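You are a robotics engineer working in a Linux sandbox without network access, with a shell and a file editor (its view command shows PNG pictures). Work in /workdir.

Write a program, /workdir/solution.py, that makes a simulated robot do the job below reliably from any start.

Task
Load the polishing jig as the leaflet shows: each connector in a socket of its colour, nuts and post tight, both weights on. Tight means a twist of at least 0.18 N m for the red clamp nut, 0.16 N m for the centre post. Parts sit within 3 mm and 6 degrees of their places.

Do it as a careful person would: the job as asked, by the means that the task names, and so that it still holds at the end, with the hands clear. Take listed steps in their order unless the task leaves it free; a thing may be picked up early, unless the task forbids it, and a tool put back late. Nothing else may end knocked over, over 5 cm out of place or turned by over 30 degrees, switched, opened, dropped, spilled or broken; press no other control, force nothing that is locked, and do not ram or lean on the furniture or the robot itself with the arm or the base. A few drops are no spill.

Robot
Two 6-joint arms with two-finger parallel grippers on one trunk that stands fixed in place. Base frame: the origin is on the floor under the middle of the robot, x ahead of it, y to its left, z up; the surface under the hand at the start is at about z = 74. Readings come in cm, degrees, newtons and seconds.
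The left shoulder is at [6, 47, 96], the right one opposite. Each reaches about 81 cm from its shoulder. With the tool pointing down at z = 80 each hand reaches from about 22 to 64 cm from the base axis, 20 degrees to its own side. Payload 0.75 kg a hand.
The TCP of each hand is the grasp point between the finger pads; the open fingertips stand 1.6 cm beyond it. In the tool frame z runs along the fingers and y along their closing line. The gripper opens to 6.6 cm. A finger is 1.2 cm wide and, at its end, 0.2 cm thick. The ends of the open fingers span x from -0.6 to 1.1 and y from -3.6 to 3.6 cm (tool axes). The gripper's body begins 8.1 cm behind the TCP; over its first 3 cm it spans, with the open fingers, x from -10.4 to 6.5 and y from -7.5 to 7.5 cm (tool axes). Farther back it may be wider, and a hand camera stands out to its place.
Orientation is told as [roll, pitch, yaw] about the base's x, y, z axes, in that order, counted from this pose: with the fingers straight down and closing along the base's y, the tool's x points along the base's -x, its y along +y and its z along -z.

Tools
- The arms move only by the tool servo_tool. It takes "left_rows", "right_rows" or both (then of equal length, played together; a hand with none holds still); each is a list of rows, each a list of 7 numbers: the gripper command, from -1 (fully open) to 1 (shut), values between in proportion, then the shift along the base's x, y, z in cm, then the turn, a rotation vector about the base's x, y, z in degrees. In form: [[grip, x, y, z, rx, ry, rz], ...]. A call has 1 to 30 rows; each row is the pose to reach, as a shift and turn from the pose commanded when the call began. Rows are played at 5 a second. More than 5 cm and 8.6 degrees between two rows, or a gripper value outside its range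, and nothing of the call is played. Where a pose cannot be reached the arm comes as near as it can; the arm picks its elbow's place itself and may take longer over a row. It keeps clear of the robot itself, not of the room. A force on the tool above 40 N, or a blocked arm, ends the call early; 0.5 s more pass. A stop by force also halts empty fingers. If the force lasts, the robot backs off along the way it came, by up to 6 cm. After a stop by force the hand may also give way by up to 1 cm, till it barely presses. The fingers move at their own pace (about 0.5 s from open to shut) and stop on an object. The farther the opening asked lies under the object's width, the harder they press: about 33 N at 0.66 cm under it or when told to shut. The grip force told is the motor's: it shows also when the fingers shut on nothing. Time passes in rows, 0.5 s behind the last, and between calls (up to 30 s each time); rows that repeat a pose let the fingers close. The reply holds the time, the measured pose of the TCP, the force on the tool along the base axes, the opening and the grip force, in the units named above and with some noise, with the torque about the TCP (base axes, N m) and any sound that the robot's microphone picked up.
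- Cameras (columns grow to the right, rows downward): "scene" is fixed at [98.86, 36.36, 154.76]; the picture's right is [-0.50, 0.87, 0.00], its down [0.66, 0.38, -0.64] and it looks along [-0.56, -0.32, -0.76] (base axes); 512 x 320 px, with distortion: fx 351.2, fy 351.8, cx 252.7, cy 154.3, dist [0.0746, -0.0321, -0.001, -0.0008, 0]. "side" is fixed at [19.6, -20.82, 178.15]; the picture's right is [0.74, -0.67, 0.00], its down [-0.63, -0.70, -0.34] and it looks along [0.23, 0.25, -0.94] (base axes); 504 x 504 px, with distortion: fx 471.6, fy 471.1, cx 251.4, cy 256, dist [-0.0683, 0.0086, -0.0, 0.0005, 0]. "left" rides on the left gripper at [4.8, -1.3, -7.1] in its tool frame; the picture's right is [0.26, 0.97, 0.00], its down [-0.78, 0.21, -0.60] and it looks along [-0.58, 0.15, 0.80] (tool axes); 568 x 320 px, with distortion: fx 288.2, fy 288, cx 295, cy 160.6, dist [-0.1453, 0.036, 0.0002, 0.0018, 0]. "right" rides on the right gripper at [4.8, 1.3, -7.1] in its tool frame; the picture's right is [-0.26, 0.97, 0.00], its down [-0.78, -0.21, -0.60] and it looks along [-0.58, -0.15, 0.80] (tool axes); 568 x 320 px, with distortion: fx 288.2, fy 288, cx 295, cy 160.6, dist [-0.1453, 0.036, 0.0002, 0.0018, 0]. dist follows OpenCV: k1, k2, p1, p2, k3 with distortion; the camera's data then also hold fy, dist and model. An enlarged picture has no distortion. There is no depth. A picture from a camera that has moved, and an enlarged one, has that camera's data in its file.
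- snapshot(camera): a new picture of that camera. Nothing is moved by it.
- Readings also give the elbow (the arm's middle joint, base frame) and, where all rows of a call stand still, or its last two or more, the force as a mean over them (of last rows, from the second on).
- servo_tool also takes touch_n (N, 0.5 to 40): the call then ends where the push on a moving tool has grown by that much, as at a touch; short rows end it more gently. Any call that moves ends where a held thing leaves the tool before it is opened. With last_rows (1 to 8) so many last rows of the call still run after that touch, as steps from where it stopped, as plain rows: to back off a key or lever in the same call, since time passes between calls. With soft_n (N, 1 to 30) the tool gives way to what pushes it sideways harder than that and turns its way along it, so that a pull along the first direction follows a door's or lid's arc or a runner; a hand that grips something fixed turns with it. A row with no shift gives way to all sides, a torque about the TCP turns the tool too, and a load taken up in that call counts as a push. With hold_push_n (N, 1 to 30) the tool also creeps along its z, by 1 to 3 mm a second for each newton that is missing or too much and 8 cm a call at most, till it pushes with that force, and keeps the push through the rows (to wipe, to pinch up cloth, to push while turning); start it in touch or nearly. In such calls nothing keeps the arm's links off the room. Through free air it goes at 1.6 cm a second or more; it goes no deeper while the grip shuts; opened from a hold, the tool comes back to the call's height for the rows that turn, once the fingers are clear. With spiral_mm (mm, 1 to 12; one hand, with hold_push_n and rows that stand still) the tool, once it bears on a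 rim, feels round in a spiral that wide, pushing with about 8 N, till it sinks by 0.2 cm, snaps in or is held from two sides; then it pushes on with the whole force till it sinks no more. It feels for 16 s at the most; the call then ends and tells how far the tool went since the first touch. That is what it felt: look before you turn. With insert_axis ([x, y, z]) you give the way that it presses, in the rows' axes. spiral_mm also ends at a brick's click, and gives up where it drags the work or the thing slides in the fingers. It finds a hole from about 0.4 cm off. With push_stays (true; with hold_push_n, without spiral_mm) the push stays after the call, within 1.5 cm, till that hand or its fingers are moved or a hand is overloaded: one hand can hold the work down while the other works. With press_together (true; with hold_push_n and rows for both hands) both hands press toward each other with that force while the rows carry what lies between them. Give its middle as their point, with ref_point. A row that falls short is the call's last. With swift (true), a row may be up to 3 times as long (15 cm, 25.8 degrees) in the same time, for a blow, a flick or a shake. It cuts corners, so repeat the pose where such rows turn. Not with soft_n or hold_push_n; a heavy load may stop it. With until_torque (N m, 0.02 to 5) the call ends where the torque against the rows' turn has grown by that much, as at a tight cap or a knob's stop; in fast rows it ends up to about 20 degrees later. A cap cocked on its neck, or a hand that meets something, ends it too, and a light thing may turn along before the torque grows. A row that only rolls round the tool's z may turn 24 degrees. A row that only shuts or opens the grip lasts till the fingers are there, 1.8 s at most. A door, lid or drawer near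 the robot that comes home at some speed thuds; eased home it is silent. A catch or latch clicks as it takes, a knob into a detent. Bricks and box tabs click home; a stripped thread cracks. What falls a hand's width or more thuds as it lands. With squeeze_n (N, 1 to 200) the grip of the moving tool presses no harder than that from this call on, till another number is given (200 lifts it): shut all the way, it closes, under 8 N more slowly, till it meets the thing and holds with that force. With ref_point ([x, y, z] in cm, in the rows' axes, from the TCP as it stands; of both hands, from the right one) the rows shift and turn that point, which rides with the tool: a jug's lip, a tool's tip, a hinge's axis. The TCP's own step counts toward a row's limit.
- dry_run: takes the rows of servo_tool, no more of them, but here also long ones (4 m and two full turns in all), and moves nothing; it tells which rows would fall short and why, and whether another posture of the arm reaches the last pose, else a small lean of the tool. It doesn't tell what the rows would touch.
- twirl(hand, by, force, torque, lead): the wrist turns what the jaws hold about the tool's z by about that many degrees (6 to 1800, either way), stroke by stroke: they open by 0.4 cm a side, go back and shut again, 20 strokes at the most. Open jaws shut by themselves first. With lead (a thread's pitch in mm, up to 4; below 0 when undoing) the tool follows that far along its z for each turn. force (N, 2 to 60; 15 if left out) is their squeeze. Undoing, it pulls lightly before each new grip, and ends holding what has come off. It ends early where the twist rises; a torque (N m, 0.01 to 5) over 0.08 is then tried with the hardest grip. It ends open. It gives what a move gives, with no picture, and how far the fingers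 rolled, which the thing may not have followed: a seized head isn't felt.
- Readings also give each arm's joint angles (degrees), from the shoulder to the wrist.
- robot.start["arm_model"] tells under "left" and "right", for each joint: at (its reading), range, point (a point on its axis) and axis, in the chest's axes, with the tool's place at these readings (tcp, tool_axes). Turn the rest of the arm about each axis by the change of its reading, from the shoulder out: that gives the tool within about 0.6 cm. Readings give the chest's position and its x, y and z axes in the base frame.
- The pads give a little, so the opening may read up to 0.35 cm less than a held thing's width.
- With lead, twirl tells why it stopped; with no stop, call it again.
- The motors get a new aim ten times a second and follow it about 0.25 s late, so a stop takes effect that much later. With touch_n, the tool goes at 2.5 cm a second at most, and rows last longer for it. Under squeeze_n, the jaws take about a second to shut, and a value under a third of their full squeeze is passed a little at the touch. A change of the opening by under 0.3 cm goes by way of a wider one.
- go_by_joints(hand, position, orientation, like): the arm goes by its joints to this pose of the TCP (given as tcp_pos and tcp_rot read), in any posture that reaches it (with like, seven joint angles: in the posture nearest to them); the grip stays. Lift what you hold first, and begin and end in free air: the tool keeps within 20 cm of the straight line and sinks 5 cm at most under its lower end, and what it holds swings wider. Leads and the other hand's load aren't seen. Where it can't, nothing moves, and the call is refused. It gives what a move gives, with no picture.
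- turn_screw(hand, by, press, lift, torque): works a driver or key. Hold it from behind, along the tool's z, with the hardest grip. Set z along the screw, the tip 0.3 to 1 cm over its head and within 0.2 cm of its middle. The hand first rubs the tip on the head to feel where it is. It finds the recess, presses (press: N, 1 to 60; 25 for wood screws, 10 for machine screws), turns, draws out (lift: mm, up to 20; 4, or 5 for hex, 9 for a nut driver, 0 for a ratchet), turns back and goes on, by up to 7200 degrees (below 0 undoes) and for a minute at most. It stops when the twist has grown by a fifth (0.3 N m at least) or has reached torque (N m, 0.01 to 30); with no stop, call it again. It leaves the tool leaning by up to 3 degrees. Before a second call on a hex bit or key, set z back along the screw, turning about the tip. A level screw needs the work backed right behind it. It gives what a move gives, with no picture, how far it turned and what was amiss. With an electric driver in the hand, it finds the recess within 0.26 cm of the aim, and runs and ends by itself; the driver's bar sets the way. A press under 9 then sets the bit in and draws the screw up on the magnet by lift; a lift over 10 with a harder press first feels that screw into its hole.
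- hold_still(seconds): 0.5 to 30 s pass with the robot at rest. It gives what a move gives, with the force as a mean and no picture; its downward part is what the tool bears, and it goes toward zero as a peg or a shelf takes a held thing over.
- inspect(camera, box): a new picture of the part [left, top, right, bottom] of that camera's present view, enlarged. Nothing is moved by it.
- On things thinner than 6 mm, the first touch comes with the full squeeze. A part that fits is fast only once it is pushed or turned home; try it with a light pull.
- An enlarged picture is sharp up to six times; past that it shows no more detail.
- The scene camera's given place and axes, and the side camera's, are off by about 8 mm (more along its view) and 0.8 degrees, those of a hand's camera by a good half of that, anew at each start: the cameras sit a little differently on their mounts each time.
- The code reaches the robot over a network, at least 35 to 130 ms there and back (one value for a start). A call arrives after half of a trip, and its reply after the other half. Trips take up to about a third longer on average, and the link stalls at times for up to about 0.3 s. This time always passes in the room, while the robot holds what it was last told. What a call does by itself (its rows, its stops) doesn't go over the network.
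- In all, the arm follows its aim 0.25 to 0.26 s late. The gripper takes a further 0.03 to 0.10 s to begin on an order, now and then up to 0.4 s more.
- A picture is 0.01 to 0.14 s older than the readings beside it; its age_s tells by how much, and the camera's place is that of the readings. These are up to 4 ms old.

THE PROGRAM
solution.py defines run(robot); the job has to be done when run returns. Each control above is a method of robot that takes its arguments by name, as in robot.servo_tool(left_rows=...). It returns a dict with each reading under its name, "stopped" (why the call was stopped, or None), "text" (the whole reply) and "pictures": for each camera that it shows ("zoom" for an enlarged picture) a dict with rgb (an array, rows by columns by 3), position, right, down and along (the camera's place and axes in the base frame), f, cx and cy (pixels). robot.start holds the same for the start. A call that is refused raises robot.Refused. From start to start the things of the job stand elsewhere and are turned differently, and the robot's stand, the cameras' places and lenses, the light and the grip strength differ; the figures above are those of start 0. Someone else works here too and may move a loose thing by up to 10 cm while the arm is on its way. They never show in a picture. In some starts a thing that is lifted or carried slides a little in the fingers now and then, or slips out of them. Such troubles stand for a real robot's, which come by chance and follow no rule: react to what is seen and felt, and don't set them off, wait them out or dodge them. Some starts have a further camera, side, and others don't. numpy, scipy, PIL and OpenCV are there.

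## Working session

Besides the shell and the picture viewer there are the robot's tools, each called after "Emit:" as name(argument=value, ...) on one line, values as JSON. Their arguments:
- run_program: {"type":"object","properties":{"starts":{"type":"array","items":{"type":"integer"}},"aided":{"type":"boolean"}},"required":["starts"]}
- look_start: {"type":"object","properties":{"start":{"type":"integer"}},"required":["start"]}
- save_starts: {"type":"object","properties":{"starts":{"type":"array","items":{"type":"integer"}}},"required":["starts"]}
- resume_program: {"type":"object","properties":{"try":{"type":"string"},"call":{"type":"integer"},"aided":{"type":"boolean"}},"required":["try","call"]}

Start 0 reads:
time_s: 0.0
left_tcp_pos: [37.93, 25.12, 107.11]
left_tcp_rot: [0.3, 0.6, 0.0]
left_ft_force: [0.1, -0.7, 0.3]
left_torque: [0.05, 0.01, -0.03]
left_opening: 6.6
left_finger_force: 0.1
left_joint angles: [34.4, 6.0, 0.0, 80.4, 0.1, 94.4, 34.3]
left_elbow: [13.49, 41.9, 125.2]
right_tcp_pos: [27.84, -8.2, 106.87]
right_tcp_rot: [-0.7, 0.3, 0.0]
right_ft_force: [-0.5, -0.3, 0.0]
right_torque: [0.04, 0.0, 0.02]
right_opening: 6.6
right_finger_force: 0.1
right_joint angles: [60.6, 18.3, 0.0, 63.6, 0.0, 98.9, 60.6]
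right_elbow: [13.39, -33.91, 122.59]
chest position: [-0.01, 0.02, 96.0]
chest axes: [[1.0, 0.0, 0.0], [0.0, 1.0, 0.0], [0.0, 0.0, 1.0]]
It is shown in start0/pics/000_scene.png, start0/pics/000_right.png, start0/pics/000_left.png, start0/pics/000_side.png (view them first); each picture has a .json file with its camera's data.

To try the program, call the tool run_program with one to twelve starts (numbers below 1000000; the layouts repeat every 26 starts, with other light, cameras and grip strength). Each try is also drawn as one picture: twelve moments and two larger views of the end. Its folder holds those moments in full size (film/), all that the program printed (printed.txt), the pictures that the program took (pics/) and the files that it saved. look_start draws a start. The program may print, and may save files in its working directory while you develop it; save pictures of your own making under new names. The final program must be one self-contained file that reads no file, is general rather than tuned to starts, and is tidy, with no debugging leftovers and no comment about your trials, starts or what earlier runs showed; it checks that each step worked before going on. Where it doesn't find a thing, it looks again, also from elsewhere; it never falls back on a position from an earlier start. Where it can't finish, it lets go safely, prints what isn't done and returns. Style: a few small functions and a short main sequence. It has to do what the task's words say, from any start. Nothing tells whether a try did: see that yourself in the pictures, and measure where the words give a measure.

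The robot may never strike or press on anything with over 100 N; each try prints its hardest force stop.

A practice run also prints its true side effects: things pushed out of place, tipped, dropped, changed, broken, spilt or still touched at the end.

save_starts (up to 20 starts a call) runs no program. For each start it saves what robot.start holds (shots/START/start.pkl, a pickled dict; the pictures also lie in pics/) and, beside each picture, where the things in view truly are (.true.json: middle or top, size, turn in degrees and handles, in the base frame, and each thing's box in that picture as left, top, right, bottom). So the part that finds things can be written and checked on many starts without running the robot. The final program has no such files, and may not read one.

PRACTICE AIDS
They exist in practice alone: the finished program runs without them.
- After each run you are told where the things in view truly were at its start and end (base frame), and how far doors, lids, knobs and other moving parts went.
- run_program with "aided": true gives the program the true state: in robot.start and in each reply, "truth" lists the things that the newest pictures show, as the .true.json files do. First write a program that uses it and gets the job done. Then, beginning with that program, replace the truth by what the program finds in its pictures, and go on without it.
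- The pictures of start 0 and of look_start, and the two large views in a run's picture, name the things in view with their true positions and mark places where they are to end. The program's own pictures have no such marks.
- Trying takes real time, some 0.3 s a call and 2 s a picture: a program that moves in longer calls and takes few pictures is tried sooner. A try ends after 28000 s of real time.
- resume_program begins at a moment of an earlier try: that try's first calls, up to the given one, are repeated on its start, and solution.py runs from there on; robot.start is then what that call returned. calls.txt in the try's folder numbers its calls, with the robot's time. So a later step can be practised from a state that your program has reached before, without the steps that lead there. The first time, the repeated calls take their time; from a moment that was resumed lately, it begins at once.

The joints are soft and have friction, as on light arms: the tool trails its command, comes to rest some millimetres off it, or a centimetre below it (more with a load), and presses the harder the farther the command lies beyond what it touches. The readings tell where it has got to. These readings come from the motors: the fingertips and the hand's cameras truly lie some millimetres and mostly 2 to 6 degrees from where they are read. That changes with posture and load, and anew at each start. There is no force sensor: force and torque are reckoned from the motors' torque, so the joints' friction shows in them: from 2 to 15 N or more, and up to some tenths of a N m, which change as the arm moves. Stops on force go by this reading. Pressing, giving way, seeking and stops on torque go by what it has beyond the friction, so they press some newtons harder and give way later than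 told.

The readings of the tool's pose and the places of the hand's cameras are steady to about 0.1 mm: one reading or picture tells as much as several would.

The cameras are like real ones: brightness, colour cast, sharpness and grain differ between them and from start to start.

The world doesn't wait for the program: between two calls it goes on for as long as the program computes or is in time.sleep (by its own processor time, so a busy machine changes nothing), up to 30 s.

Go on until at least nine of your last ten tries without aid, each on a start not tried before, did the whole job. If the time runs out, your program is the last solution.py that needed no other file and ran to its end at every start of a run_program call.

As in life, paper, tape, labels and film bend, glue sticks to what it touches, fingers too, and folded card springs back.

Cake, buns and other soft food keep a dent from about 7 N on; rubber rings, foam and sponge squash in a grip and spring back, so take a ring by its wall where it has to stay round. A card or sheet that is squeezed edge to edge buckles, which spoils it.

```bash
cd /workdir; ls -laR . | head -50; cat start0/pics/*.json; nproc; free -g; python3 -c "import cv2, scipy, numpy; print(cv2.__version__, scipy.__version__, numpy.__version__)"
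```

```text
.:
total 16
drwxr-xr-x  4 agent agent 4096 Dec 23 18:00 .
drwxr-xr-x 22 root  root  4096 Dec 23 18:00 ..
drwxr-xr-x  2 agent agent 4096 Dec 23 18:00 pics
drwxr-xr-x  3 agent agent 4096 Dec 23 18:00 start0

./pics:
total 8
drwxr-xr-x 2 agent agent 4096 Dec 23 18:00 .
drwxr-xr-x 4 agent agent 4096 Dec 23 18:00 ..

./start0:
total 12
drwxr-xr-x 3 agent agent 4096 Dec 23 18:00 .
drwxr-xr-x 4 agent agent 4096 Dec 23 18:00 ..
drwxr-xr-x 2 agent agent 4096 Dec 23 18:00 pics

./start0/pics:
total 1148
drwxr-xr-x 2 agent agent   4096 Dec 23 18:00 .
drwxr-xr-x 3 agent agent   4096 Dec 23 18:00 ..
-rw-r--r-- 1 agent agent    272 Jan  1  1970 000_left.json
-rw-r--r-- 1 agent agent 277240 Jan  1  1970 000_left.png
-rw-r--r-- 1 agent agent    275 Jan  1  1970 000_right.json
-rw-r--r-- 1 agent agent 242058 Jan  1  1970 000_right.png
-rw-r--r-- 1 agent agent    275 Jan  1  1970 000_scene.json
-rw-r--r-- 1 agent agent 273892 Jan  1  1970 000_scene.png
-rw-r--r-- 1 agent agent    271 Jan  1  1970 000_side.json
-rw-r--r-- 1 agent agent 348445 Jan  1  1970 000_side.png
{"position": [33.25, 23.8, 114.29], "right": [-0.2556, 0.9667, 0.0074], "down": [0.7825, 0.2024, 0.5889], "along": [0.5678, 0.1562, -0.8082], "f": 288.2, "cx": 295.0, "cy": 160.6, "fy": 288.0, "dist": [-0.1453, 0.036, 0.0002, 0.0018, 0], "model": "radial", "age_s": 0.037}{"position": [23.11, -6.87, 113.96], "right": [0.2558, 0.9666, -0.0143], "down": [0.7793, -0.1974, 0.5948], "along": [0.5721, -0.1633, -0.8038], "f": 288.2, "cx": 295.0, "cy": 160.6, "fy": 288.0, "dist": [-0.1453, 0.036, 0.0002, 0.0018, 0], "model": "radial", "age_s": 0.041}{"position": [98.86, 36.36, 154.76], "right": [-0.5017, 0.8651, 0.0], "down": [0.6611, 0.3834, -0.6449], "along": [-0.5579, -0.3235, -0.7643], "f": 351.2, "cx": 252.7, "cy": 154.3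, "fy": 351.8, "dist": [0.0746, -0.0321, -0.001, -0.0008, 0], "model": "radial", "age_s": 0.094}{"position": [19.6, -20.82, 178.15], "right": [0.7422, -0.6701, 0.0], "down": [-0.6297, -0.6975, -0.342], "along": [0.2292, 0.2538, -0.9397], "f": 471.6, "cx": 251.4, "cy": 256.0, "fy": 471.1, "dist": [-0.0683, 0.0086, -0.0, 0.0005, 0], "model": "radial", "age_s": 0.061}2
               total        used        free      shared  buff/cache   available
Mem:               3           0           3           0           0           3
Swap:              0           0           0
4.12.0 1.16.1 2.3.5
```

View /workdir/start0/pics/000_scene.png

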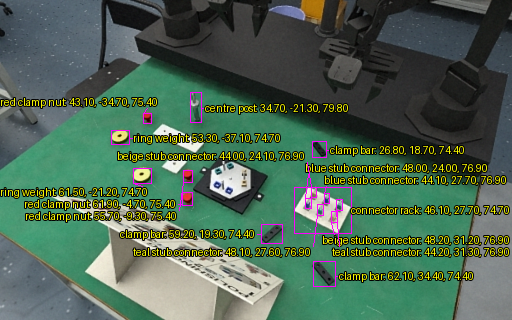

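View /workdir/start0/pics/000_right.png

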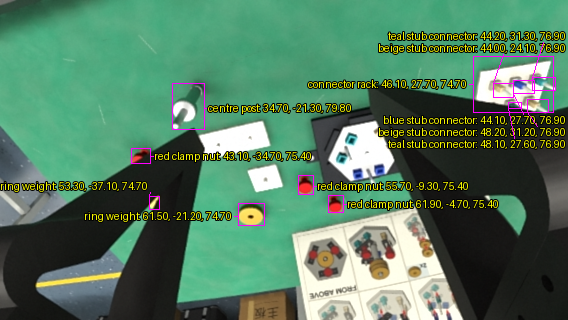

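View /workdir/start0/pics/000_left.png

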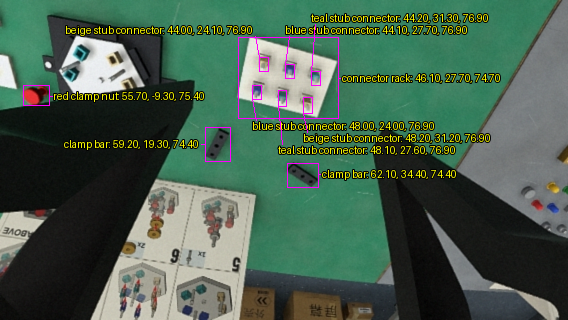

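View /workdir/start0/pics/000_side.png

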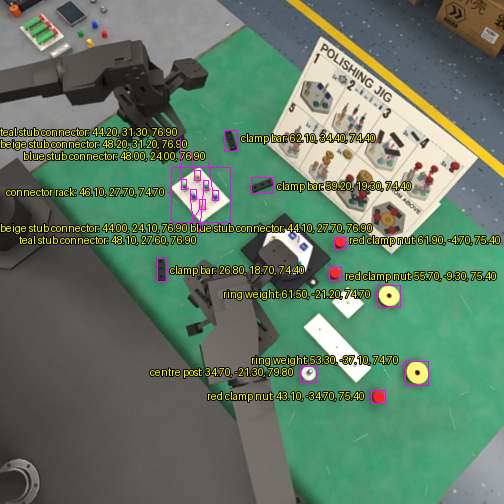

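Emit:
save_starts(starts=[0,1,2,3,4,5,6,7,8,9,10,11,12])

```text
shots/0: start.pkl, pics/000_scene.true.json, pics/000_right.true.json, pics/000_left.true.json, pics/000_side.true.json
shots/1: start.pkl, pics/000_scene.true.json, pics/000_right.true.json, pics/000_left.true.json, pics/000_side.true.json
shots/2: start.pkl, pics/000_scene.true.json, pics/000_right.true.json, pics/000_left.true.json, pics/000_side.true.json
shots/3: start.pkl, pics/000_scene.true.json, pics/000_right.true.json, pics/000_left.true.json, pics/000_side.true.json
shots/4: start.pkl, pics/000_scene.true.json, pics/000_right.true.json, pics/000_left.true.json, pics/000_side.true.json
shots/5: start.pkl, pics/000_scene.true.json, pics/000_right.true.json, pics/000_left.true.json, pics/000_side.true.json
shots/6: start.pkl, pics/000_scene.true.json, pics/000_right.true.json, pics/000_left.true.json, pics/000_side.true.json
shots/7: start.pkl, pics/000_scene.true.json, pics/000_right.true.json, pics/000_left.true.json, pics/000_side.true.json
shots/8: start.pkl, pics/000_scene.true.json, pics/000_right.true.json, pics/000_left.true.json, pics/000_side.true.json
shots/9: start.pkl, pics/000_scene.true.json, pics/000_right.true.json, pics/000_left.true.json, pics/000_side.true.json
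shots/10: start.pkl, pics/000_scene.true.json, pics/000_right.true.json, pics/000_left.true.json, pics/000_side.true.json
shots/11: start.pkl, pics/000_scene.true.json, pics/000_right.true.json, pics/000_left.true.json, pics/000_side.true.json
shots/12: start.pkl, pics/000_scene.true.json, pics/000_right.true.json, pics/000_left.true.json, pics/000_side.true.json
```

Emit:
look_start(start=1)

```text
time_s: 0.0
left_tcp_pos: [30.86, 17.38, 106.22]
left_tcp_rot: [0.5, 0.5, -0.1]
left_ft_force: [-0.6, 1.0, -0.3]
left_torque: [0.01, 0.01, 0.03]
left_opening: 6.6
left_finger_force: 0.0
left_joint angles: [49.9, 5.8, 0.0, 82.4, 0.1, 92.5, 49.8]
left_elbow: [11.81, 40.2, 125.3]
right_tcp_pos: [27.39, -9.46, 107.54]
right_tcp_rot: [-0.6, 0.4, 0.1]
right_ft_force: [-0.2, -0.2, 0.7]
right_torque: [0.0, 0.0, 0.01]
right_opening: 6.6
right_finger_force: 0.1
right_joint angles: [60.3, 15.5, 0.0, 66.4, 0.0, 98.8, 60.2]
right_elbow: [12.8, -35.0, 123.31]
chest position: [-0.0, -0.01, 95.99]
chest axes: [[1.0, 0.0, 0.0], [0.0, 1.0, 0.0], [0.0, 0.0, 1.0]]
pictures: runs/002_start1/pics/000_scene.png, runs/002_start1/pics/000_right.png, runs/002_start1/pics/000_left.png, runs/002_start1/pics/000_side.png
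```

```bash
cd /workdir; cat shots/0/pics/000_side.true.json; echo; python3 -c "
import pickle
d=pickle.load(open('shots/0/start.pkl','rb'))
for k,v in d.items():
    if k=='pictures':
        for c,p in v.items(): print(c,{a:(b if a!='rgb' else b.shape) for a,b in p.items()})
    else: print(k,repr(v))
"; ls shots/0/pics
```

```text
{"time_s": 0.0, "things": [{"name": "blue stub connector", "centre": [44.1, 27.7, 76.9], "size": [1.0, 0.8, 4.6], "yaw": -92.0, "tilt": 0, "foot_top_z": [74.6, 79.2], "box": [190, 189, 196, 199]}, {"name": "blue stub connector", "centre": [48.0, 24.0, 76.9], "size": [1.0, 0.8, 4.6], "yaw": -92.0, "tilt": 0, "foot_top_z": [74.6, 79.2], "box": [212, 190, 218, 200]}, {"name": "clamp bar", "centre": [26.8, 18.7, 74.4], "size": [5.6, 1.8, 0.8], "yaw": -125.0, "tilt": 0, "foot_top_z": [74.0, 74.8], "box": [157, 258, 166, 281]}, {"name": "beige stub connector", "centre": [44.0, 24.1, 76.9], "size": [1.0, 0.8, 4.6], "yaw": -92.0, "tilt": 0, "foot_top_z": [74.6, 79.2], "box": [199, 199, 205, 209]}, {"name": "beige stub connector", "centre": [48.2, 31.2, 76.9], "size": [1.0, 0.8, 4.6], "yaw": -92.0, "tilt": 0, "foot_top_z": [74.6, 79.2], "box": [194, 170, 200, 180]}, {"name": "clamp bar", "centre": [62.1, 34.4, 74.4], "size": [5.6, 1.8, 0.8], "yaw": -115.0, "tilt": 0, "foot_top_z": [74.0, 74.8], "box": [224, 130, 237, 151]}, {"name": "teal stub connector", "centre": [44.2, 31.3, 76.9], "size": [1.0, 0.8, 4.6], "yaw": -92.0, "tilt": 0, "foot_top_z": [74.6, 79.2], "box": [181, 179, 186, 189]}, {"name": "teal stub connector", "centre": [48.1, 27.6, 76.9], "size": [1.0, 0.8, 4.6], "yaw": -92.0, "tilt": 0, "foot_top_z": [74.6, 79.2], "box": [203, 180, 208, 190]}, {"name": "clamp bar", "centre": [59.2, 19.3, 74.4], "size": [5.6, 1.8, 0.8], "yaw": 163.0, "tilt":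 0, "foot_top_z": [74.0, 74.8], "box": [251, 177, 273, 193]}, {"name": "ring weight", "centre": [61.5, -21.2, 74.7], "size": [4.8, 4.8, 1.4], "yaw": -85.0, "tilt": 0, "foot_top_z": [74.0, 75.4], "box": [377, 285, 400, 307]}, {"name": "ring weight", "centre": [53.3, -37.1, 74.7], "size": [4.8, 4.8, 1.4], "yaw": 66.0, "tilt": 0, "foot_top_z": [74.0, 75.4], "box": [405, 361, 428, 385]}, {"name": "red clamp nut", "centre": [61.9, -4.7, 75.4], "size": [2.6, 2.6, 2.9], "yaw": 28.0, "tilt": 0, "foot_top_z": [74.0, 76.9], "box": [334, 237, 345, 249]}, {"name": "red clamp nut", "centre": [43.1, -34.7, 75.4], "size": [2.6, 2.6, 2.9], "yaw": -76.0, "tilt": 0, "foot_top_z": [74.0, 76.9], "box": [371, 390, 385, 403]}, {"name": "red clamp nut", "centre": [55.7, -9.3, 75.4], "size": [2.6, 2.6, 2.9], "yaw": -154.0, "tilt": 0, "foot_top_z": [74.0, 76.9], "box": [329, 267, 341, 280]}, {"name": "centre post", "centre": [34.7, -21.3, 79.8], "size": [3.0, 3.0, 11.6], "yaw": -75.0, "tilt": 0, "foot_top_z": [74.0, 85.6], "box": [300, 366, 316, 382]}, {"name": "connector rack", "centre": [46.1, 27.7, 74.7], "size": [12.4, 9.0, 1.4], "yaw": -92.0, "tilt": 0, "foot_top_z": [74.0, 75.4], "box": [171, 167, 230, 222]}]}
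stopped None
text 'time_s: 0.0\nleft_tcp_pos: [37.93, 25.12, 107.11]\nleft_tcp_rot: [0.3, 0.6, 0.0]\nleft_ft_force: [0.1, -0.7, 0.3]\nleft_torque: [0.05, 0.01, -0.03]\nleft_opening: 6.6\nleft_finger_force: 0.1\nleft_joint angles: [34.4, 6.0, 0.0, 80.4, 0.1, 94.4, 34.3]\nleft_elbow: [13.49, 41.9, 125.2]\nright_tcp_pos: [27.84, -8.2, 106.87]\nright_tcp_rot: [-0.7, 0.3, 0.0]\nright_ft_force: [-0.5, -0.3, 0.0]\nright_torque: [0.04, 0.0, 0.02]\nright_opening: 6.6\nright_finger_force: 0.1\nright_joint angles: [60.6, 18.3, 0.0, 63.6, 0.0, 98.9, 60.6]\nright_elbow: [13.39, -33.91, 122.59]\nchest position: [-0.01, 0.02, 96.0]\nchest axes: [[1.0, 0.0, 0.0], [0.0, 1.0, 0.0], [0.0, 0.0, 1.0]]'
time_s 0.0
left_tcp_pos [37.93, 25.12, 107.11]
left_tcp_rot [0.3, 0.6, 0.0]
left_ft_force [0.1, -0.7, 0.3]
left_torque [0.05, 0.01, -0.03]
left_opening 6.6
left_finger_force 0.1
left_joint angles [34.4, 6.0, 0.0, 80.4, 0.1, 94.4, 34.3]
left_elbow [13.49, 41.9, 125.2]
right_tcp_pos [27.84, -8.2, 106.87]
right_tcp_rot [-0.7, 0.3, 0.0]
right_ft_force [-0.5, -0.3, 0.0]
right_torque [0.04, 0.0, 0.02]
right_opening 6.6
right_finger_force 0.1
right_joint angles [60.6, 18.3, 0.0, 63.6, 0.0, 98.9, 60.6]
right_elbow [13.39, -33.91, 122.59]
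chest position [-0.01, 0.02, 96.0]
chest axes [[1.0, 0.0, 0.0], [0.0, 1.0, 0.0], [0.0, 0.0, 1.0]]
scene {'position': array([ 98.86,  36.36, 154.76]), 'right': array([-0.5017,  0.8651,  0.    ]), 'down': array([ 0.6611,  0.3834, -0.6449]), 'along': array([-0.5579, -0.3235, -0.7643]), 'f': 351.2, 'cx': 252.7, 'cy': 154.3, 'fy': 351.8, 'dist': array([ 0.0746, -0.0321, -0.001 , -0.0008,  0.    ]), 'model': 'radial', 'age_s': 0.094, 'rgb': (320, 512, 3)}
right {'position': array([ 23.11,  -6.87, 113.96]), 'right': array([ 0.2558,  0.9666, -0.0143]), 'down': array([ 0.7793, -0.1974,  0.5948]), 'along': array([ 0.5721, -0.1633, -0.8038]), 'f': 288.2, 'cx': 295.0, 'cy': 160.6, 'fy': 288.0, 'dist': array([-0.1453,  0.036 ,  0.0002,  0.0018,  0.    ]), 'model': 'radial', 'age_s': 0.041, 'rgb': (320, 568, 3)}
left {'position': array([ 33.25,  23.8 , 114.29]), 'right': array([-0.2556,  0.9667,  0.0074]), 'down': array([0.7825, 0.2024, 0.5889]), 'along': array([ 0.5678,  0.1562, -0.8082]), 'f': 288.2, 'cx': 295.0, 'cy': 160.6, 'fy': 288.0, 'dist': array([-0.1453,  0.036 ,  0.0002,  0.0018,  0.    ]), 'model': 'radial', 'age_s': 0.037, 'rgb': (320, 568, 3)}
side {'position': array([ 19.6 , -20.82, 178.15]), 'right': array([ 0.7422, -0.6701,  0.    ]), 'down': array([-0.6297, -0.6975, -0.342 ]), 'along': array([ 0.2292,  0.2538, -0.9397]), 'f': 471.6, 'cx': 251.4, 'cy': 256.0, 'fy': 471.1, 'dist': array([-0.0683,  0.0086, -0.    ,  0.0005,  0.    ]), 'model': 'radial', 'age_s': 0.061, 'rgb': (504, 504, 3)}
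arm_model {'left': {'at': [34.37, 5.98, 0.0, 80.39, 0.13, 94.37, 34.32], 'range': [[-175.0, 175.0], [-104.0, 70.0], [0.0, 0.0], [2.0, 178.0], [-175.0, 175.0], [-105.0, 126.0], [-175.0, 175.0]], 'point': [[6.0, 47.0, -4.8], [6.0, 47.0, 0.0], [6.0, 47.0, 0.0], [13.47, 41.89, 29.22], [29.94, 30.62, 30.48], [38.18, 24.99, 31.11], [38.06, 25.05, 20.64]], 'axis': [[0.0, 0.0, -1.0], [0.5646, 0.8254, 0.0], [0.0, 0.0, 0.0], [0.5646, 0.8254, 0.0], [-0.8237, 0.5634, -0.0632], [0.5647, 0.8253, -0.0022], [0.0119, -0.0055, 0.9999]], 'slides': [False, False, False, False, False, False, False], 'tcp': [37.95, 25.1, 11.14], 'tool_axes': [[-0.9999, 0.0002, 0.0111], [0.0003, 1.0, 0.0055], [-0.0111, 0.0055, -0.9999]]}, 'right': {'at': [60.64, 18.32, 0.0, 63.6, 0.0, 98.86, 60.58], 'range': [[-175.0, 175.0], [-104.0, 70.0], [0.0, 0.0], [2.0, 178.0], [-175.0, 175.0], [-105.0, 126.0], [-175.0, 175.0]], 'point': [[6.0, -47.0, -4.81], [6.0, -47.0, 0.0], [6.0, -47.0, 0.0], [13.4, -33.85, 26.61], [23.1, -16.6, 29.42], [27.96, -7.97, 30.82], [27.89, -8.09, 20.35]], 'axis': [[0.0, 0.0, 1.0], [-0.8716, 0.4903, 0.0], [0.0, 0.0, 0.0], [-0.8716, 0.4903, 0.0], [0.4854, 0.8629, 0.1406], [-0.8716, 0.4903, 0.0], [-0.0067, -0.0118, -0.9999]], 'slides': [False, False, False, False, False, False, False], 'tcp': [27.83, -8.2, 10.85], 'tool_axes': [[-1.0, -0.0003, 0.0059], [-0.0004, 0.9999, -0.0118], [-0.0059, -0.0118, -0.9999]]}}
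000_left.json
000_left.png
000_left.true.json
000_right.json
000_right.png
000_right.true.json
000_scene.json
000_scene.png
000_scene.true.json
000_side.json
000_side.png
000_side.true.json
```

View /workdir/runs/002_start1/pics/000_side.png

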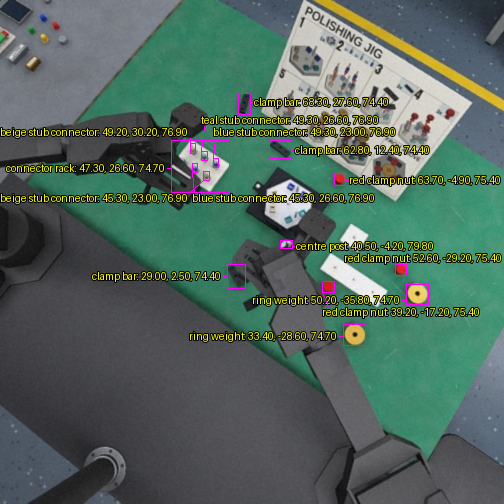

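Emit:
save_starts(starts=[13,14,15,16,17,18,19,20,21,22,23,24,25])

```text
shots/13: start.pkl, pics/000_scene.true.json, pics/000_right.true.json, pics/000_left.true.json, pics/000_side.true.json
shots/14: start.pkl, pics/000_scene.true.json, pics/000_right.true.json, pics/000_left.true.json, pics/000_side.true.json
shots/15: start.pkl, pics/000_scene.true.json, pics/000_right.true.json, pics/000_left.true.json, pics/000_side.true.json
shots/16: start.pkl, pics/000_scene.true.json, pics/000_right.true.json, pics/000_left.true.json, pics/000_side.true.json
shots/17: start.pkl, pics/000_scene.true.json, pics/000_right.true.json, pics/000_left.true.json, pics/000_side.true.json
shots/18: start.pkl, pics/000_scene.true.json, pics/000_right.true.json, pics/000_left.true.json, pics/000_side.true.json
shots/19: start.pkl, pics/000_scene.true.json, pics/000_right.true.json, pics/000_left.true.json, pics/000_side.true.json
shots/20: start.pkl, pics/000_scene.true.json, pics/000_right.true.json, pics/000_left.true.json, pics/000_side.true.json
shots/21: start.pkl, pics/000_scene.true.json, pics/000_right.true.json, pics/000_left.true.json, pics/000_side.true.json
shots/22: start.pkl, pics/000_scene.true.json, pics/000_right.true.json, pics/000_left.true.json, pics/000_side.true.json
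shots/23: start.pkl, pics/000_scene.true.json, pics/000_right.true.json, pics/000_left.true.json, pics/000_side.true.json
shots/24: start.pkl, pics/000_scene.true.json, pics/000_right.true.json, pics/000_left.true.json, pics/000_side.true.json
shots/25: start.pkl, pics/000_scene.true.json, pics/000_right.true.json, pics/000_left.true.json, pics/000_side.true.json
```

```bash
cd /workdir; mkdir -p tmp; cat > sheet.py <<'E'
import pickle, numpy as np, cv2
ims=[]
for s in range(26):
    d=pickle.load(open(f'shots/{s}/start.pkl','rb'))
    im=d['pictures']['scene']['rgb'].copy()
    cv2.putText(im,str(s)+(' side' if 'side' in d['pictures'] else ''),(5,20),0,0.7,(255,255,0),2)
    ims.append(im)
    print(s,list(d['pictures']),d['pictures']['scene']['position'],im.shape, d['left_tcp_pos'],d['right_tcp_pos'], d['arm_model']['left']['point'][0], d['chest position'], d['pictures']['left']['f'], d['pictures']['left']['rgb'].shape)
for k in range(0,26,9):
    g=ims[k:k+9]
    while len(g)<9: g.append(np.zeros_like(ims[0]))
    g=[cv2.resize(x,(512,320)) for x in g]
    cv2.imwrite(f'tmp/sheet{k}.png',np.vstack([np.hstack(g[i:i+3]) for i in (0,3,6)])[...,::-1])
E
python3 sheet.py
cat > solution.py <<'E'
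import numpy as np, cv2
def run(robot):
    for cam,box in [('side',[265,30,470,260]),('side',[290,60,390,160]),('side',[360,110,460,210]),('side',[270,100,370,200]),('side',[330,150,430,250]),
                    ('side',[240,205,340,305]),('side',[165,160,240,235]),('side',[290,280,430,410]),('scene',[190,140,280,220]),('scene',[285,170,365,250]),('scene',[100,85,220,205]),
                    ('right',[305,110,405,210]),('left',[230,30,340,125])]:
        r=robot.inspect(camera=cam,box=box)
        p=r['pictures']['zoom']
        print(cam,box,p['rgb'].shape,{k:v for k,v in p.items() if k!='rgb'})
    print(r.keys())
    print([a for a in dir(robot) if not a.startswith('_')])
E
```

```text
0 ['scene', 'right', 'left', 'side'] [ 98.86  36.36 154.76] (320, 512, 3) [37.93, 25.12, 107.11] [27.84, -8.2, 106.87] [6.0, 47.0, -4.8] [-0.01, 0.02, 96.0] 288.2 (320, 568, 3)
1 ['scene', 'right', 'left', 'side'] [  8.69 -71.96 147.6 ] (320, 512, 3) [30.86, 17.38, 106.22] [27.39, -9.46, 107.54] [6.0, 47.0, -4.8] [-0.0, -0.01, 95.99] 288.2 (320, 568, 3)
2 ['scene', 'right', 'left', 'side'] [111.35  31.71 152.1 ] (320, 512, 3) [38.29, 39.13, 106.39] [35.37, -0.08, 98.73] [6.0, 47.0, -4.8] [-0.02, 0.0, 96.01] 288.2 (320, 568, 3)
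3 ['scene', 'right', 'left', 'side'] [ 35.31 -78.18 151.39] (320, 512, 3) [31.1, 17.02, 107.32] [27.95, -7.74, 108.12] [6.0, 47.0, -4.8] [0.0, 0.01, 96.0] 288.2 (320, 568, 3)
4 ['scene', 'right', 'left', 'side'] [  -1.19 -108.07  150.91] (320, 512, 3) [28.41, 6.04, 108.84] [31.33, -16.57, 107.77] [6.0, 47.0, -4.81] [-0.01, 0.01, 96.02] 288.2 (320, 568, 3)
5 ['scene', 'right', 'left', 'side'] [ 23.32 -64.59 153.45] (320, 512, 3) [36.4, 20.53, 101.08] [33.06, -12.61, 103.66] [6.0, 47.0, -4.8] [-0.01, 0.01, 96.01] 288.2 (320, 568, 3)
6 ['scene', 'right', 'left', 'side'] [ 12.2  -69.62 154.86] (320, 512, 3) [33.21, 12.24, 103.53] [32.95, -13.03, 101.09] [6.0, 47.0, -4.8] [-0.01, 0.01, 96.01] 288.2 (320, 568, 3)
7 ['scene', 'right', 'left', 'side'] [ -4.52  59.4  185.37] (320, 512, 3) [35.88, 21.42, 103.95] [27.66, -8.68, 105.53] [6.0, 47.0, -4.8] [-0.0, 0.0, 96.0] 288.2 (320, 568, 3)
8 ['scene', 'right', 'left', 'side'] [ 93.2  -61.39 140.64] (320, 512, 3) [40.26, 22.07, 100.21] [34.31, -8.81, 99.7] [6.0, 47.0, -4.8] [-0.01, -0.01, 96.0] 288.2 (320, 568, 3)
9 ['scene', 'right', 'left', 'side'] [  9.92 -82.36 139.88] (320, 512, 3) [33.1, 12.61, 102.86] [32.55, -13.81, 100.11] [6.0, 47.0, -4.8] [0.0, -0.0, 96.01] 288.2 (320, 568, 3)
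10 ['scene', 'right', 'left', 'side'] [108.6  -57.99 174.19] (320, 512, 3) [37.72, 31.09, 102.48] [35.11, -4.31, 96.04] [6.0, 47.0, -4.8] [-0.01, -0.01, 95.99] 288.2 (320, 568, 3)
11 ['scene', 'right', 'left', 'side'] [ 30.04  63.72 136.79] (320, 512, 3) [34.59, 7.5, 102.28] [41.8, -28.03, 98.31] [6.0, 47.0, -4.8] [-0.02, -0.0, 95.99] 288.2 (320, 568, 3)
12 ['scene', 'right', 'left', 'side'] [ 19.54  82.78 138.4 ] (320, 512, 3) [37.8, 24.84, 105.15] [35.03, -5.03, 100.04] [6.0, 47.0, -4.8] [0.0, -0.01, 95.99] 288.2 (320, 568, 3)
13 ['scene', 'right', 'left', 'side'] [  -3.02 -107.07  186.74] (320, 512, 3) [36.77, 19.86, 99.12] [32.82, -71.68, 105.81] [6.0, 47.0, -4.8] [0.01, 0.01, 96.01] 288.2 (320, 568, 3)
14 ['scene', 'right', 'left', 'side'] [ 80.77 -28.51 163.89] (320, 512, 3) [41.71, 31.14, 106.81] [33.66, -11.08, 101.61] [6.0, 47.0, -4.8] [0.01, 0.01, 96.02] 288.2 (320, 568, 3)
15 ['scene', 'right', 'left', 'side'] [ 21.83  30.82 165.7 ] (320, 512, 3) [32.34, 14.41, 100.67] [39.04, -14.98, 96.17] [6.0, 47.0, -4.8] [0.0, 0.0, 96.01] 288.2 (320, 568, 3)
16 ['scene', 'right', 'left', 'side'] [ 70.64  58.62 135.72] (320, 512, 3) [33.21, 12.18, 99.95] [37.37, -18.66, 99.38] [6.0, 47.0, -4.8] [0.02, -0.0, 96.02] 288.2 (320, 568, 3)
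17 ['scene', 'right', 'left', 'side'] [ 14.35  95.2  162.46] (320, 512, 3) [31.43, 16.34, 106.7] [33.48, -11.47, 101.59] [6.0, 47.0, -4.8] [-0.01, 0.01, 96.0] 288.2 (320, 568, 3)
18 ['scene', 'right', 'left', 'side'] [ 19.03 -64.38 146.74] (320, 512, 3) [31.86, 15.55, 106.02] [32.72, -13.56, 106.14] [6.0, 47.0, -4.8] [0.0, 0.0, 96.0] 288.2 (320, 568, 3)
19 ['scene', 'right', 'left', 'side'] [ 17.63 -81.06 137.78] (320, 512, 3) [35.67, 21.9, 105.38] [28.36, -6.11, 107.63] [6.0, 47.0, -4.8] [0.01, 0.01, 96.0] 288.2 (320, 568, 3)
20 ['scene', 'right', 'left', 'side'] [ 25.87 -74.08 142.22] (320, 512, 3) [37.11, 19.31, 100.46] [33.29, -12.19, 104.07] [6.0, 47.0, -4.8] [0.0, -0.01, 96.0] 288.2 (320, 568, 3)
21 ['scene', 'right', 'left', 'side'] [ 18.01  83.65 168.26] (320, 512, 3) [34.36, 8.69, 99.96] [37.56, -18.32, 100.51] [6.0, 47.0, -4.8] [0.01, -0.01, 96.01] 288.2 (320, 568, 3)
22 ['scene', 'right', 'left', 'side'] [ 71.99 -74.87 141.4 ] (320, 512, 3) [34.35, 8.69, 102.88] [35.68, -21.86, 104.68] [6.0, 47.0, -4.8] [0.01, 0.01, 96.02] 288.2 (320, 568, 3)
23 ['scene', 'right', 'left', 'side'] [ 30.27 -43.72 158.9 ] (320, 512, 3) [32.65, 13.81, 104.94] [26.41, -11.99, 109.27] [6.0, 47.0, -4.8] [-0.0, 0.01, 96.0] 288.2 (320, 568, 3)
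24 ['scene', 'right', 'left', 'side'] [  6.94 -93.84 163.19] (320, 512, 3) [32.44, 14.2, 105.42] [32.97, -12.85, 104.87] [6.0, 47.0, -4.8] [-0.01, 0.0, 96.0] 288.2 (320, 568, 3)
25 ['scene', 'right', 'left', 'side'] [ 14.7  -97.92 162.48] (320, 512, 3) [31.49, 16.3, 109.17] [34.91, -5.84, 101.42] [6.0, 47.0, -4.8] [0.0, 0.02, 96.01] 288.2 (320, 568, 3)
```

Emit:
run_program(starts=[0], aided=true)

```text
start 0: the program ran to its end; ended at 2 s after 13 calls; force stops 0; side effects: none; picture: runs/004_start0/film.png
truly, at the start (base frame, cm): blue stub connector middle [44.1, 27.7, 76.9], turned -92.0 degrees; blue stub connector middle [48.0, 24.0, 76.9], turned -92.0 degrees; clamp bar middle [26.8, 18.7, 74.4], turned -125.0 degrees; beige stub connector middle [44.0, 24.1, 76.9], turned -92.0 degrees; beige stub connector middle [48.2, 31.2, 76.9], turned -92.0 degrees; clamp bar middle [62.1, 34.4, 74.4], turned -115.0 degrees; teal stub connector middle [44.2, 31.3, 76.9], turned -92.0 degrees; teal stub connector middle [48.1, 27.6, 76.9], turned -92.0 degrees; clamp bar middle [59.2, 19.3, 74.4], turned 163.0 degrees; ring weight middle [61.5, -21.2, 74.7], turned -85.0 degrees; ring weight middle [53.3, -37.1, 74.7], turned 66.0 degrees; red clamp nut middle [61.9, -4.7, 75.4], turned 28.0 degrees; red clamp nut middle [43.1, -34.7, 75.4], turned -76.0 degrees; red clamp nut middle [55.7, -9.3, 75.4], turned -154.0 degrees; centre post middle [34.7, -21.3, 79.8], turned -75.0 degrees; connector rack middle [46.1, 27.7, 74.7], turned -92.0 degrees
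truly, at the end (base frame, cm): blue stub connector middle [44.1, 27.7, 76.9], turned -92.0 degrees; blue stub connector middle [48.0, 24.0, 76.9], turned -92.0 degrees; clamp bar middle [26.8, 18.7, 74.4], turned -125.0 degrees; beige stub connector middle [44.0, 24.1, 76.9], turned -92.0 degrees; beige stub connector middle [48.2, 31.2, 76.9], turned -92.0 degrees; clamp bar middle [62.1, 34.4, 74.4], turned -115.0 degrees; teal stub connector middle [44.2, 31.3, 76.9], turned -92.0 degrees; teal stub connector middle [48.1, 27.6, 76.9], turned -92.0 degrees; clamp bar middle [59.2, 19.3, 74.4], turned 163.0 degrees; ring weight middle [61.5, -21.2, 74.7], turned -85.0 degrees; ring weight middle [53.3, -37.1, 74.7], turned 66.0 degrees; red clamp nut middle [61.9, -4.7, 75.4], turned 28.0 degrees; red clamp nut middle [43.1, -34.7, 75.4], turned -76.0 degrees; red clamp nut middle [55.7, -9.3, 75.4], turned -154.0 degrees; centre post middle [34.7, -21.3, 79.8], turned -75.0 degrees; connector rack middle [46.1, 27.7, 74.7], turned -92.0 degrees
ht': array([ 0.7422, -0.6701,  0.    ]), 'down': array([-0.6297, -0.6975, -0.342 ]), 'along': array([ 0.2292,  0.2538, -0.9397]), 'f': 2328.3, 'cx': -388.9, 'cy': 532.1, 'age_s': 0.085}
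side [240, 205, 340, 305] (504, 504, 3) {'position': array([ 19.6 , -20.82, 178.15]), 'right': array([ 0.7422, -0.6701,  0.    ]), 'down': array([-0.6297, -0.6975, -0.342 ]), 'along': array([ 0.2292,  0.2538, -0.9397]), 'f': 2367.6, 'cx': 57.6, 'cy': 257.0, 'age_s': 0.061}
side [165, 160, 240, 235] (504, 504, 3) {'position': array([ 19.6 , -20.82, 178.15]), 'right': array([ 0.7422, -0.6701,  0.    ]), 'down': array([-0.6297, -0.6975, -0.342 ]), 'along': array([ 0.2292,  0.2538, -0.9397]), 'f': 3146.2, 'cx': 579.7, 'cy': 644.2, 'age_s': 0.047}
side [290, 280, 430, 410] (504, 504, 3) {'position': array([ 19.6 , -20.82, 178.15]), 'right': array([ 0.7422, -0.6701,  0.    ]), 'down': array([-0.6297, -0.6975, -0.342 ]), 'along': array([ 0.2292,  0.2538, -0.9397]), 'f': 1662.6, 'cx': -136.1, 'cy': -66.9, 'age_s': 0.1}
scene [190, 140, 280, 220] (320, 512, 3) {'position': array([ 98.86,  36.36, 154.76]), 'right': array([-0.5017,  0.8651,  0.    ]), 'down': array([ 0.6611,  0.3834, -0.6449]), 'along': array([-0.5579, -0.3235, -0.7643]), 'f': 1409.0, 'cx': 326.5, 'cy': 57.2, 'age_s': 0.052}
scene [285, 170, 365, 250] (320, 512, 3) {'position': array([ 98.86,  36.36, 154.76]), 'right': array([-0.5017,  0.8651,  0.    ]), 'down': array([ 0.6611,  0.3834, -0.6449]), 'along': array([-0.5579, -0.3235, -0.7643]), 'f': 1413.4, 'cx': -33.4, 'cy': -62.9, 'age_s': 0.105}
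scene [100, 85, 220, 205] (320, 512, 3) {'position': array([ 98.86,  36.36, 154.76]), 'right': array([-0.5017,  0.8651,  0.    ]), 'down': array([ 0.6611,  0.3834, -0.6449]), 'along': array([-0.5579, -0.3235, -0.7643]), 'f': 941.4, 'cx': 501.4, 'cy': 184.5, 'age_s': 0.081}
right [305, 110, 405, 210] (319, 568, 3) {'position': array([ 23.1 ,  -6.87, 113.97]), 'right': array([ 0.2557,  0.9666, -0.0149]), 'down': array([ 0.7794, -0.197 ,  0.5948]), 'along': array([ 0.572 , -0.1636, -0.8038]), 'f': 897.3, 'cx': 92.9, 'cy': 161.4, 'age_s': 0.038}
left [230, 30, 340, 125] (319, 568, 3) {'position': array([ 33.25,  23.8 , 114.29]), 'right': array([-0.2556,  0.9667,  0.0073]), 'down': array([0.7824, 0.2024, 0.5889]), 'along': array([ 0.5679,  0.1562, -0.8081]), 'f': 917.6, 'cx': 317.9, 'cy': 432.8, 'age_s': 0.019}
dict_keys(['stopped', 'text', '3.18 times; it has an f, cx and cy of its own', 'truth', 'pictures'])
['Refused', 'start']
```

```bash
cd /workdir; ls runs/004_start0 runs/004_start0/pics; python3 -c "
import cv2,glob,numpy as np
f=sorted(glob.glob('runs/004_start0/pics/*zoom*.png'))
print(f)
ims=[cv2.imread(x) for x in f]
a=np.vstack([np.hstack(ims[1:3]),np.hstack(ims[3:5])])
cv2.imwrite('tmp/a.png',a)
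a=np.vstack([np.hstack([ims[0],ims[5]]),np.hstack(ims[6:8])])
cv2.imwrite('tmp/b.png',a)
a=np.vstack([np.hstack([cv2.resize(i,(568,320)) for i in ims[8:10]]),np.hstack([cv2.resize(i,(568,320)) for i in ims[11:13]])])
cv2.imwrite('tmp/c.png',a)
"
```

```text
runs/004_start0:
calls.txt
film
film.png
pics
printed.txt
solution.py

runs/004_start0/pics:
000_left.json
000_left.png
000_right.json
000_right.png
000_scene.json
000_scene.png
000_side.json
000_side.png
001_zoom.json
001_zoom.png
002_zoom.json
002_zoom.png
003_zoom.json
003_zoom.png
004_zoom.json
004_zoom.png
005_zoom.json
005_zoom.png
006_zoom.json
006_zoom.png
007_zoom.json
007_zoom.png
008_zoom.json
008_zoom.png
009_zoom.json
009_zoom.png
010_zoom.json
010_zoom.png
011_zoom.json
011_zoom.png
012_zoom.json
012_zoom.png
013_zoom.json
013_zoom.png
['runs/004_start0/pics/001_zoom.png', 'runs/004_start0/pics/002_zoom.png', 'runs/004_start0/pics/003_zoom.png', 'runs/004_start0/pics/004_zoom.png', 'runs/004_start0/pics/005_zoom.png', 'runs/004_start0/pics/006_zoom.png', 'runs/004_start0/pics/007_zoom.png', 'runs/004_start0/pics/008_zoom.png', 'runs/004_start0/pics/009_zoom.png', 'runs/004_start0/pics/010_zoom.png', 'runs/004_start0/pics/011_zoom.png', 'runs/004_start0/pics/012_zoom.png', 'runs/004_start0/pics/013_zoom.png']
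```

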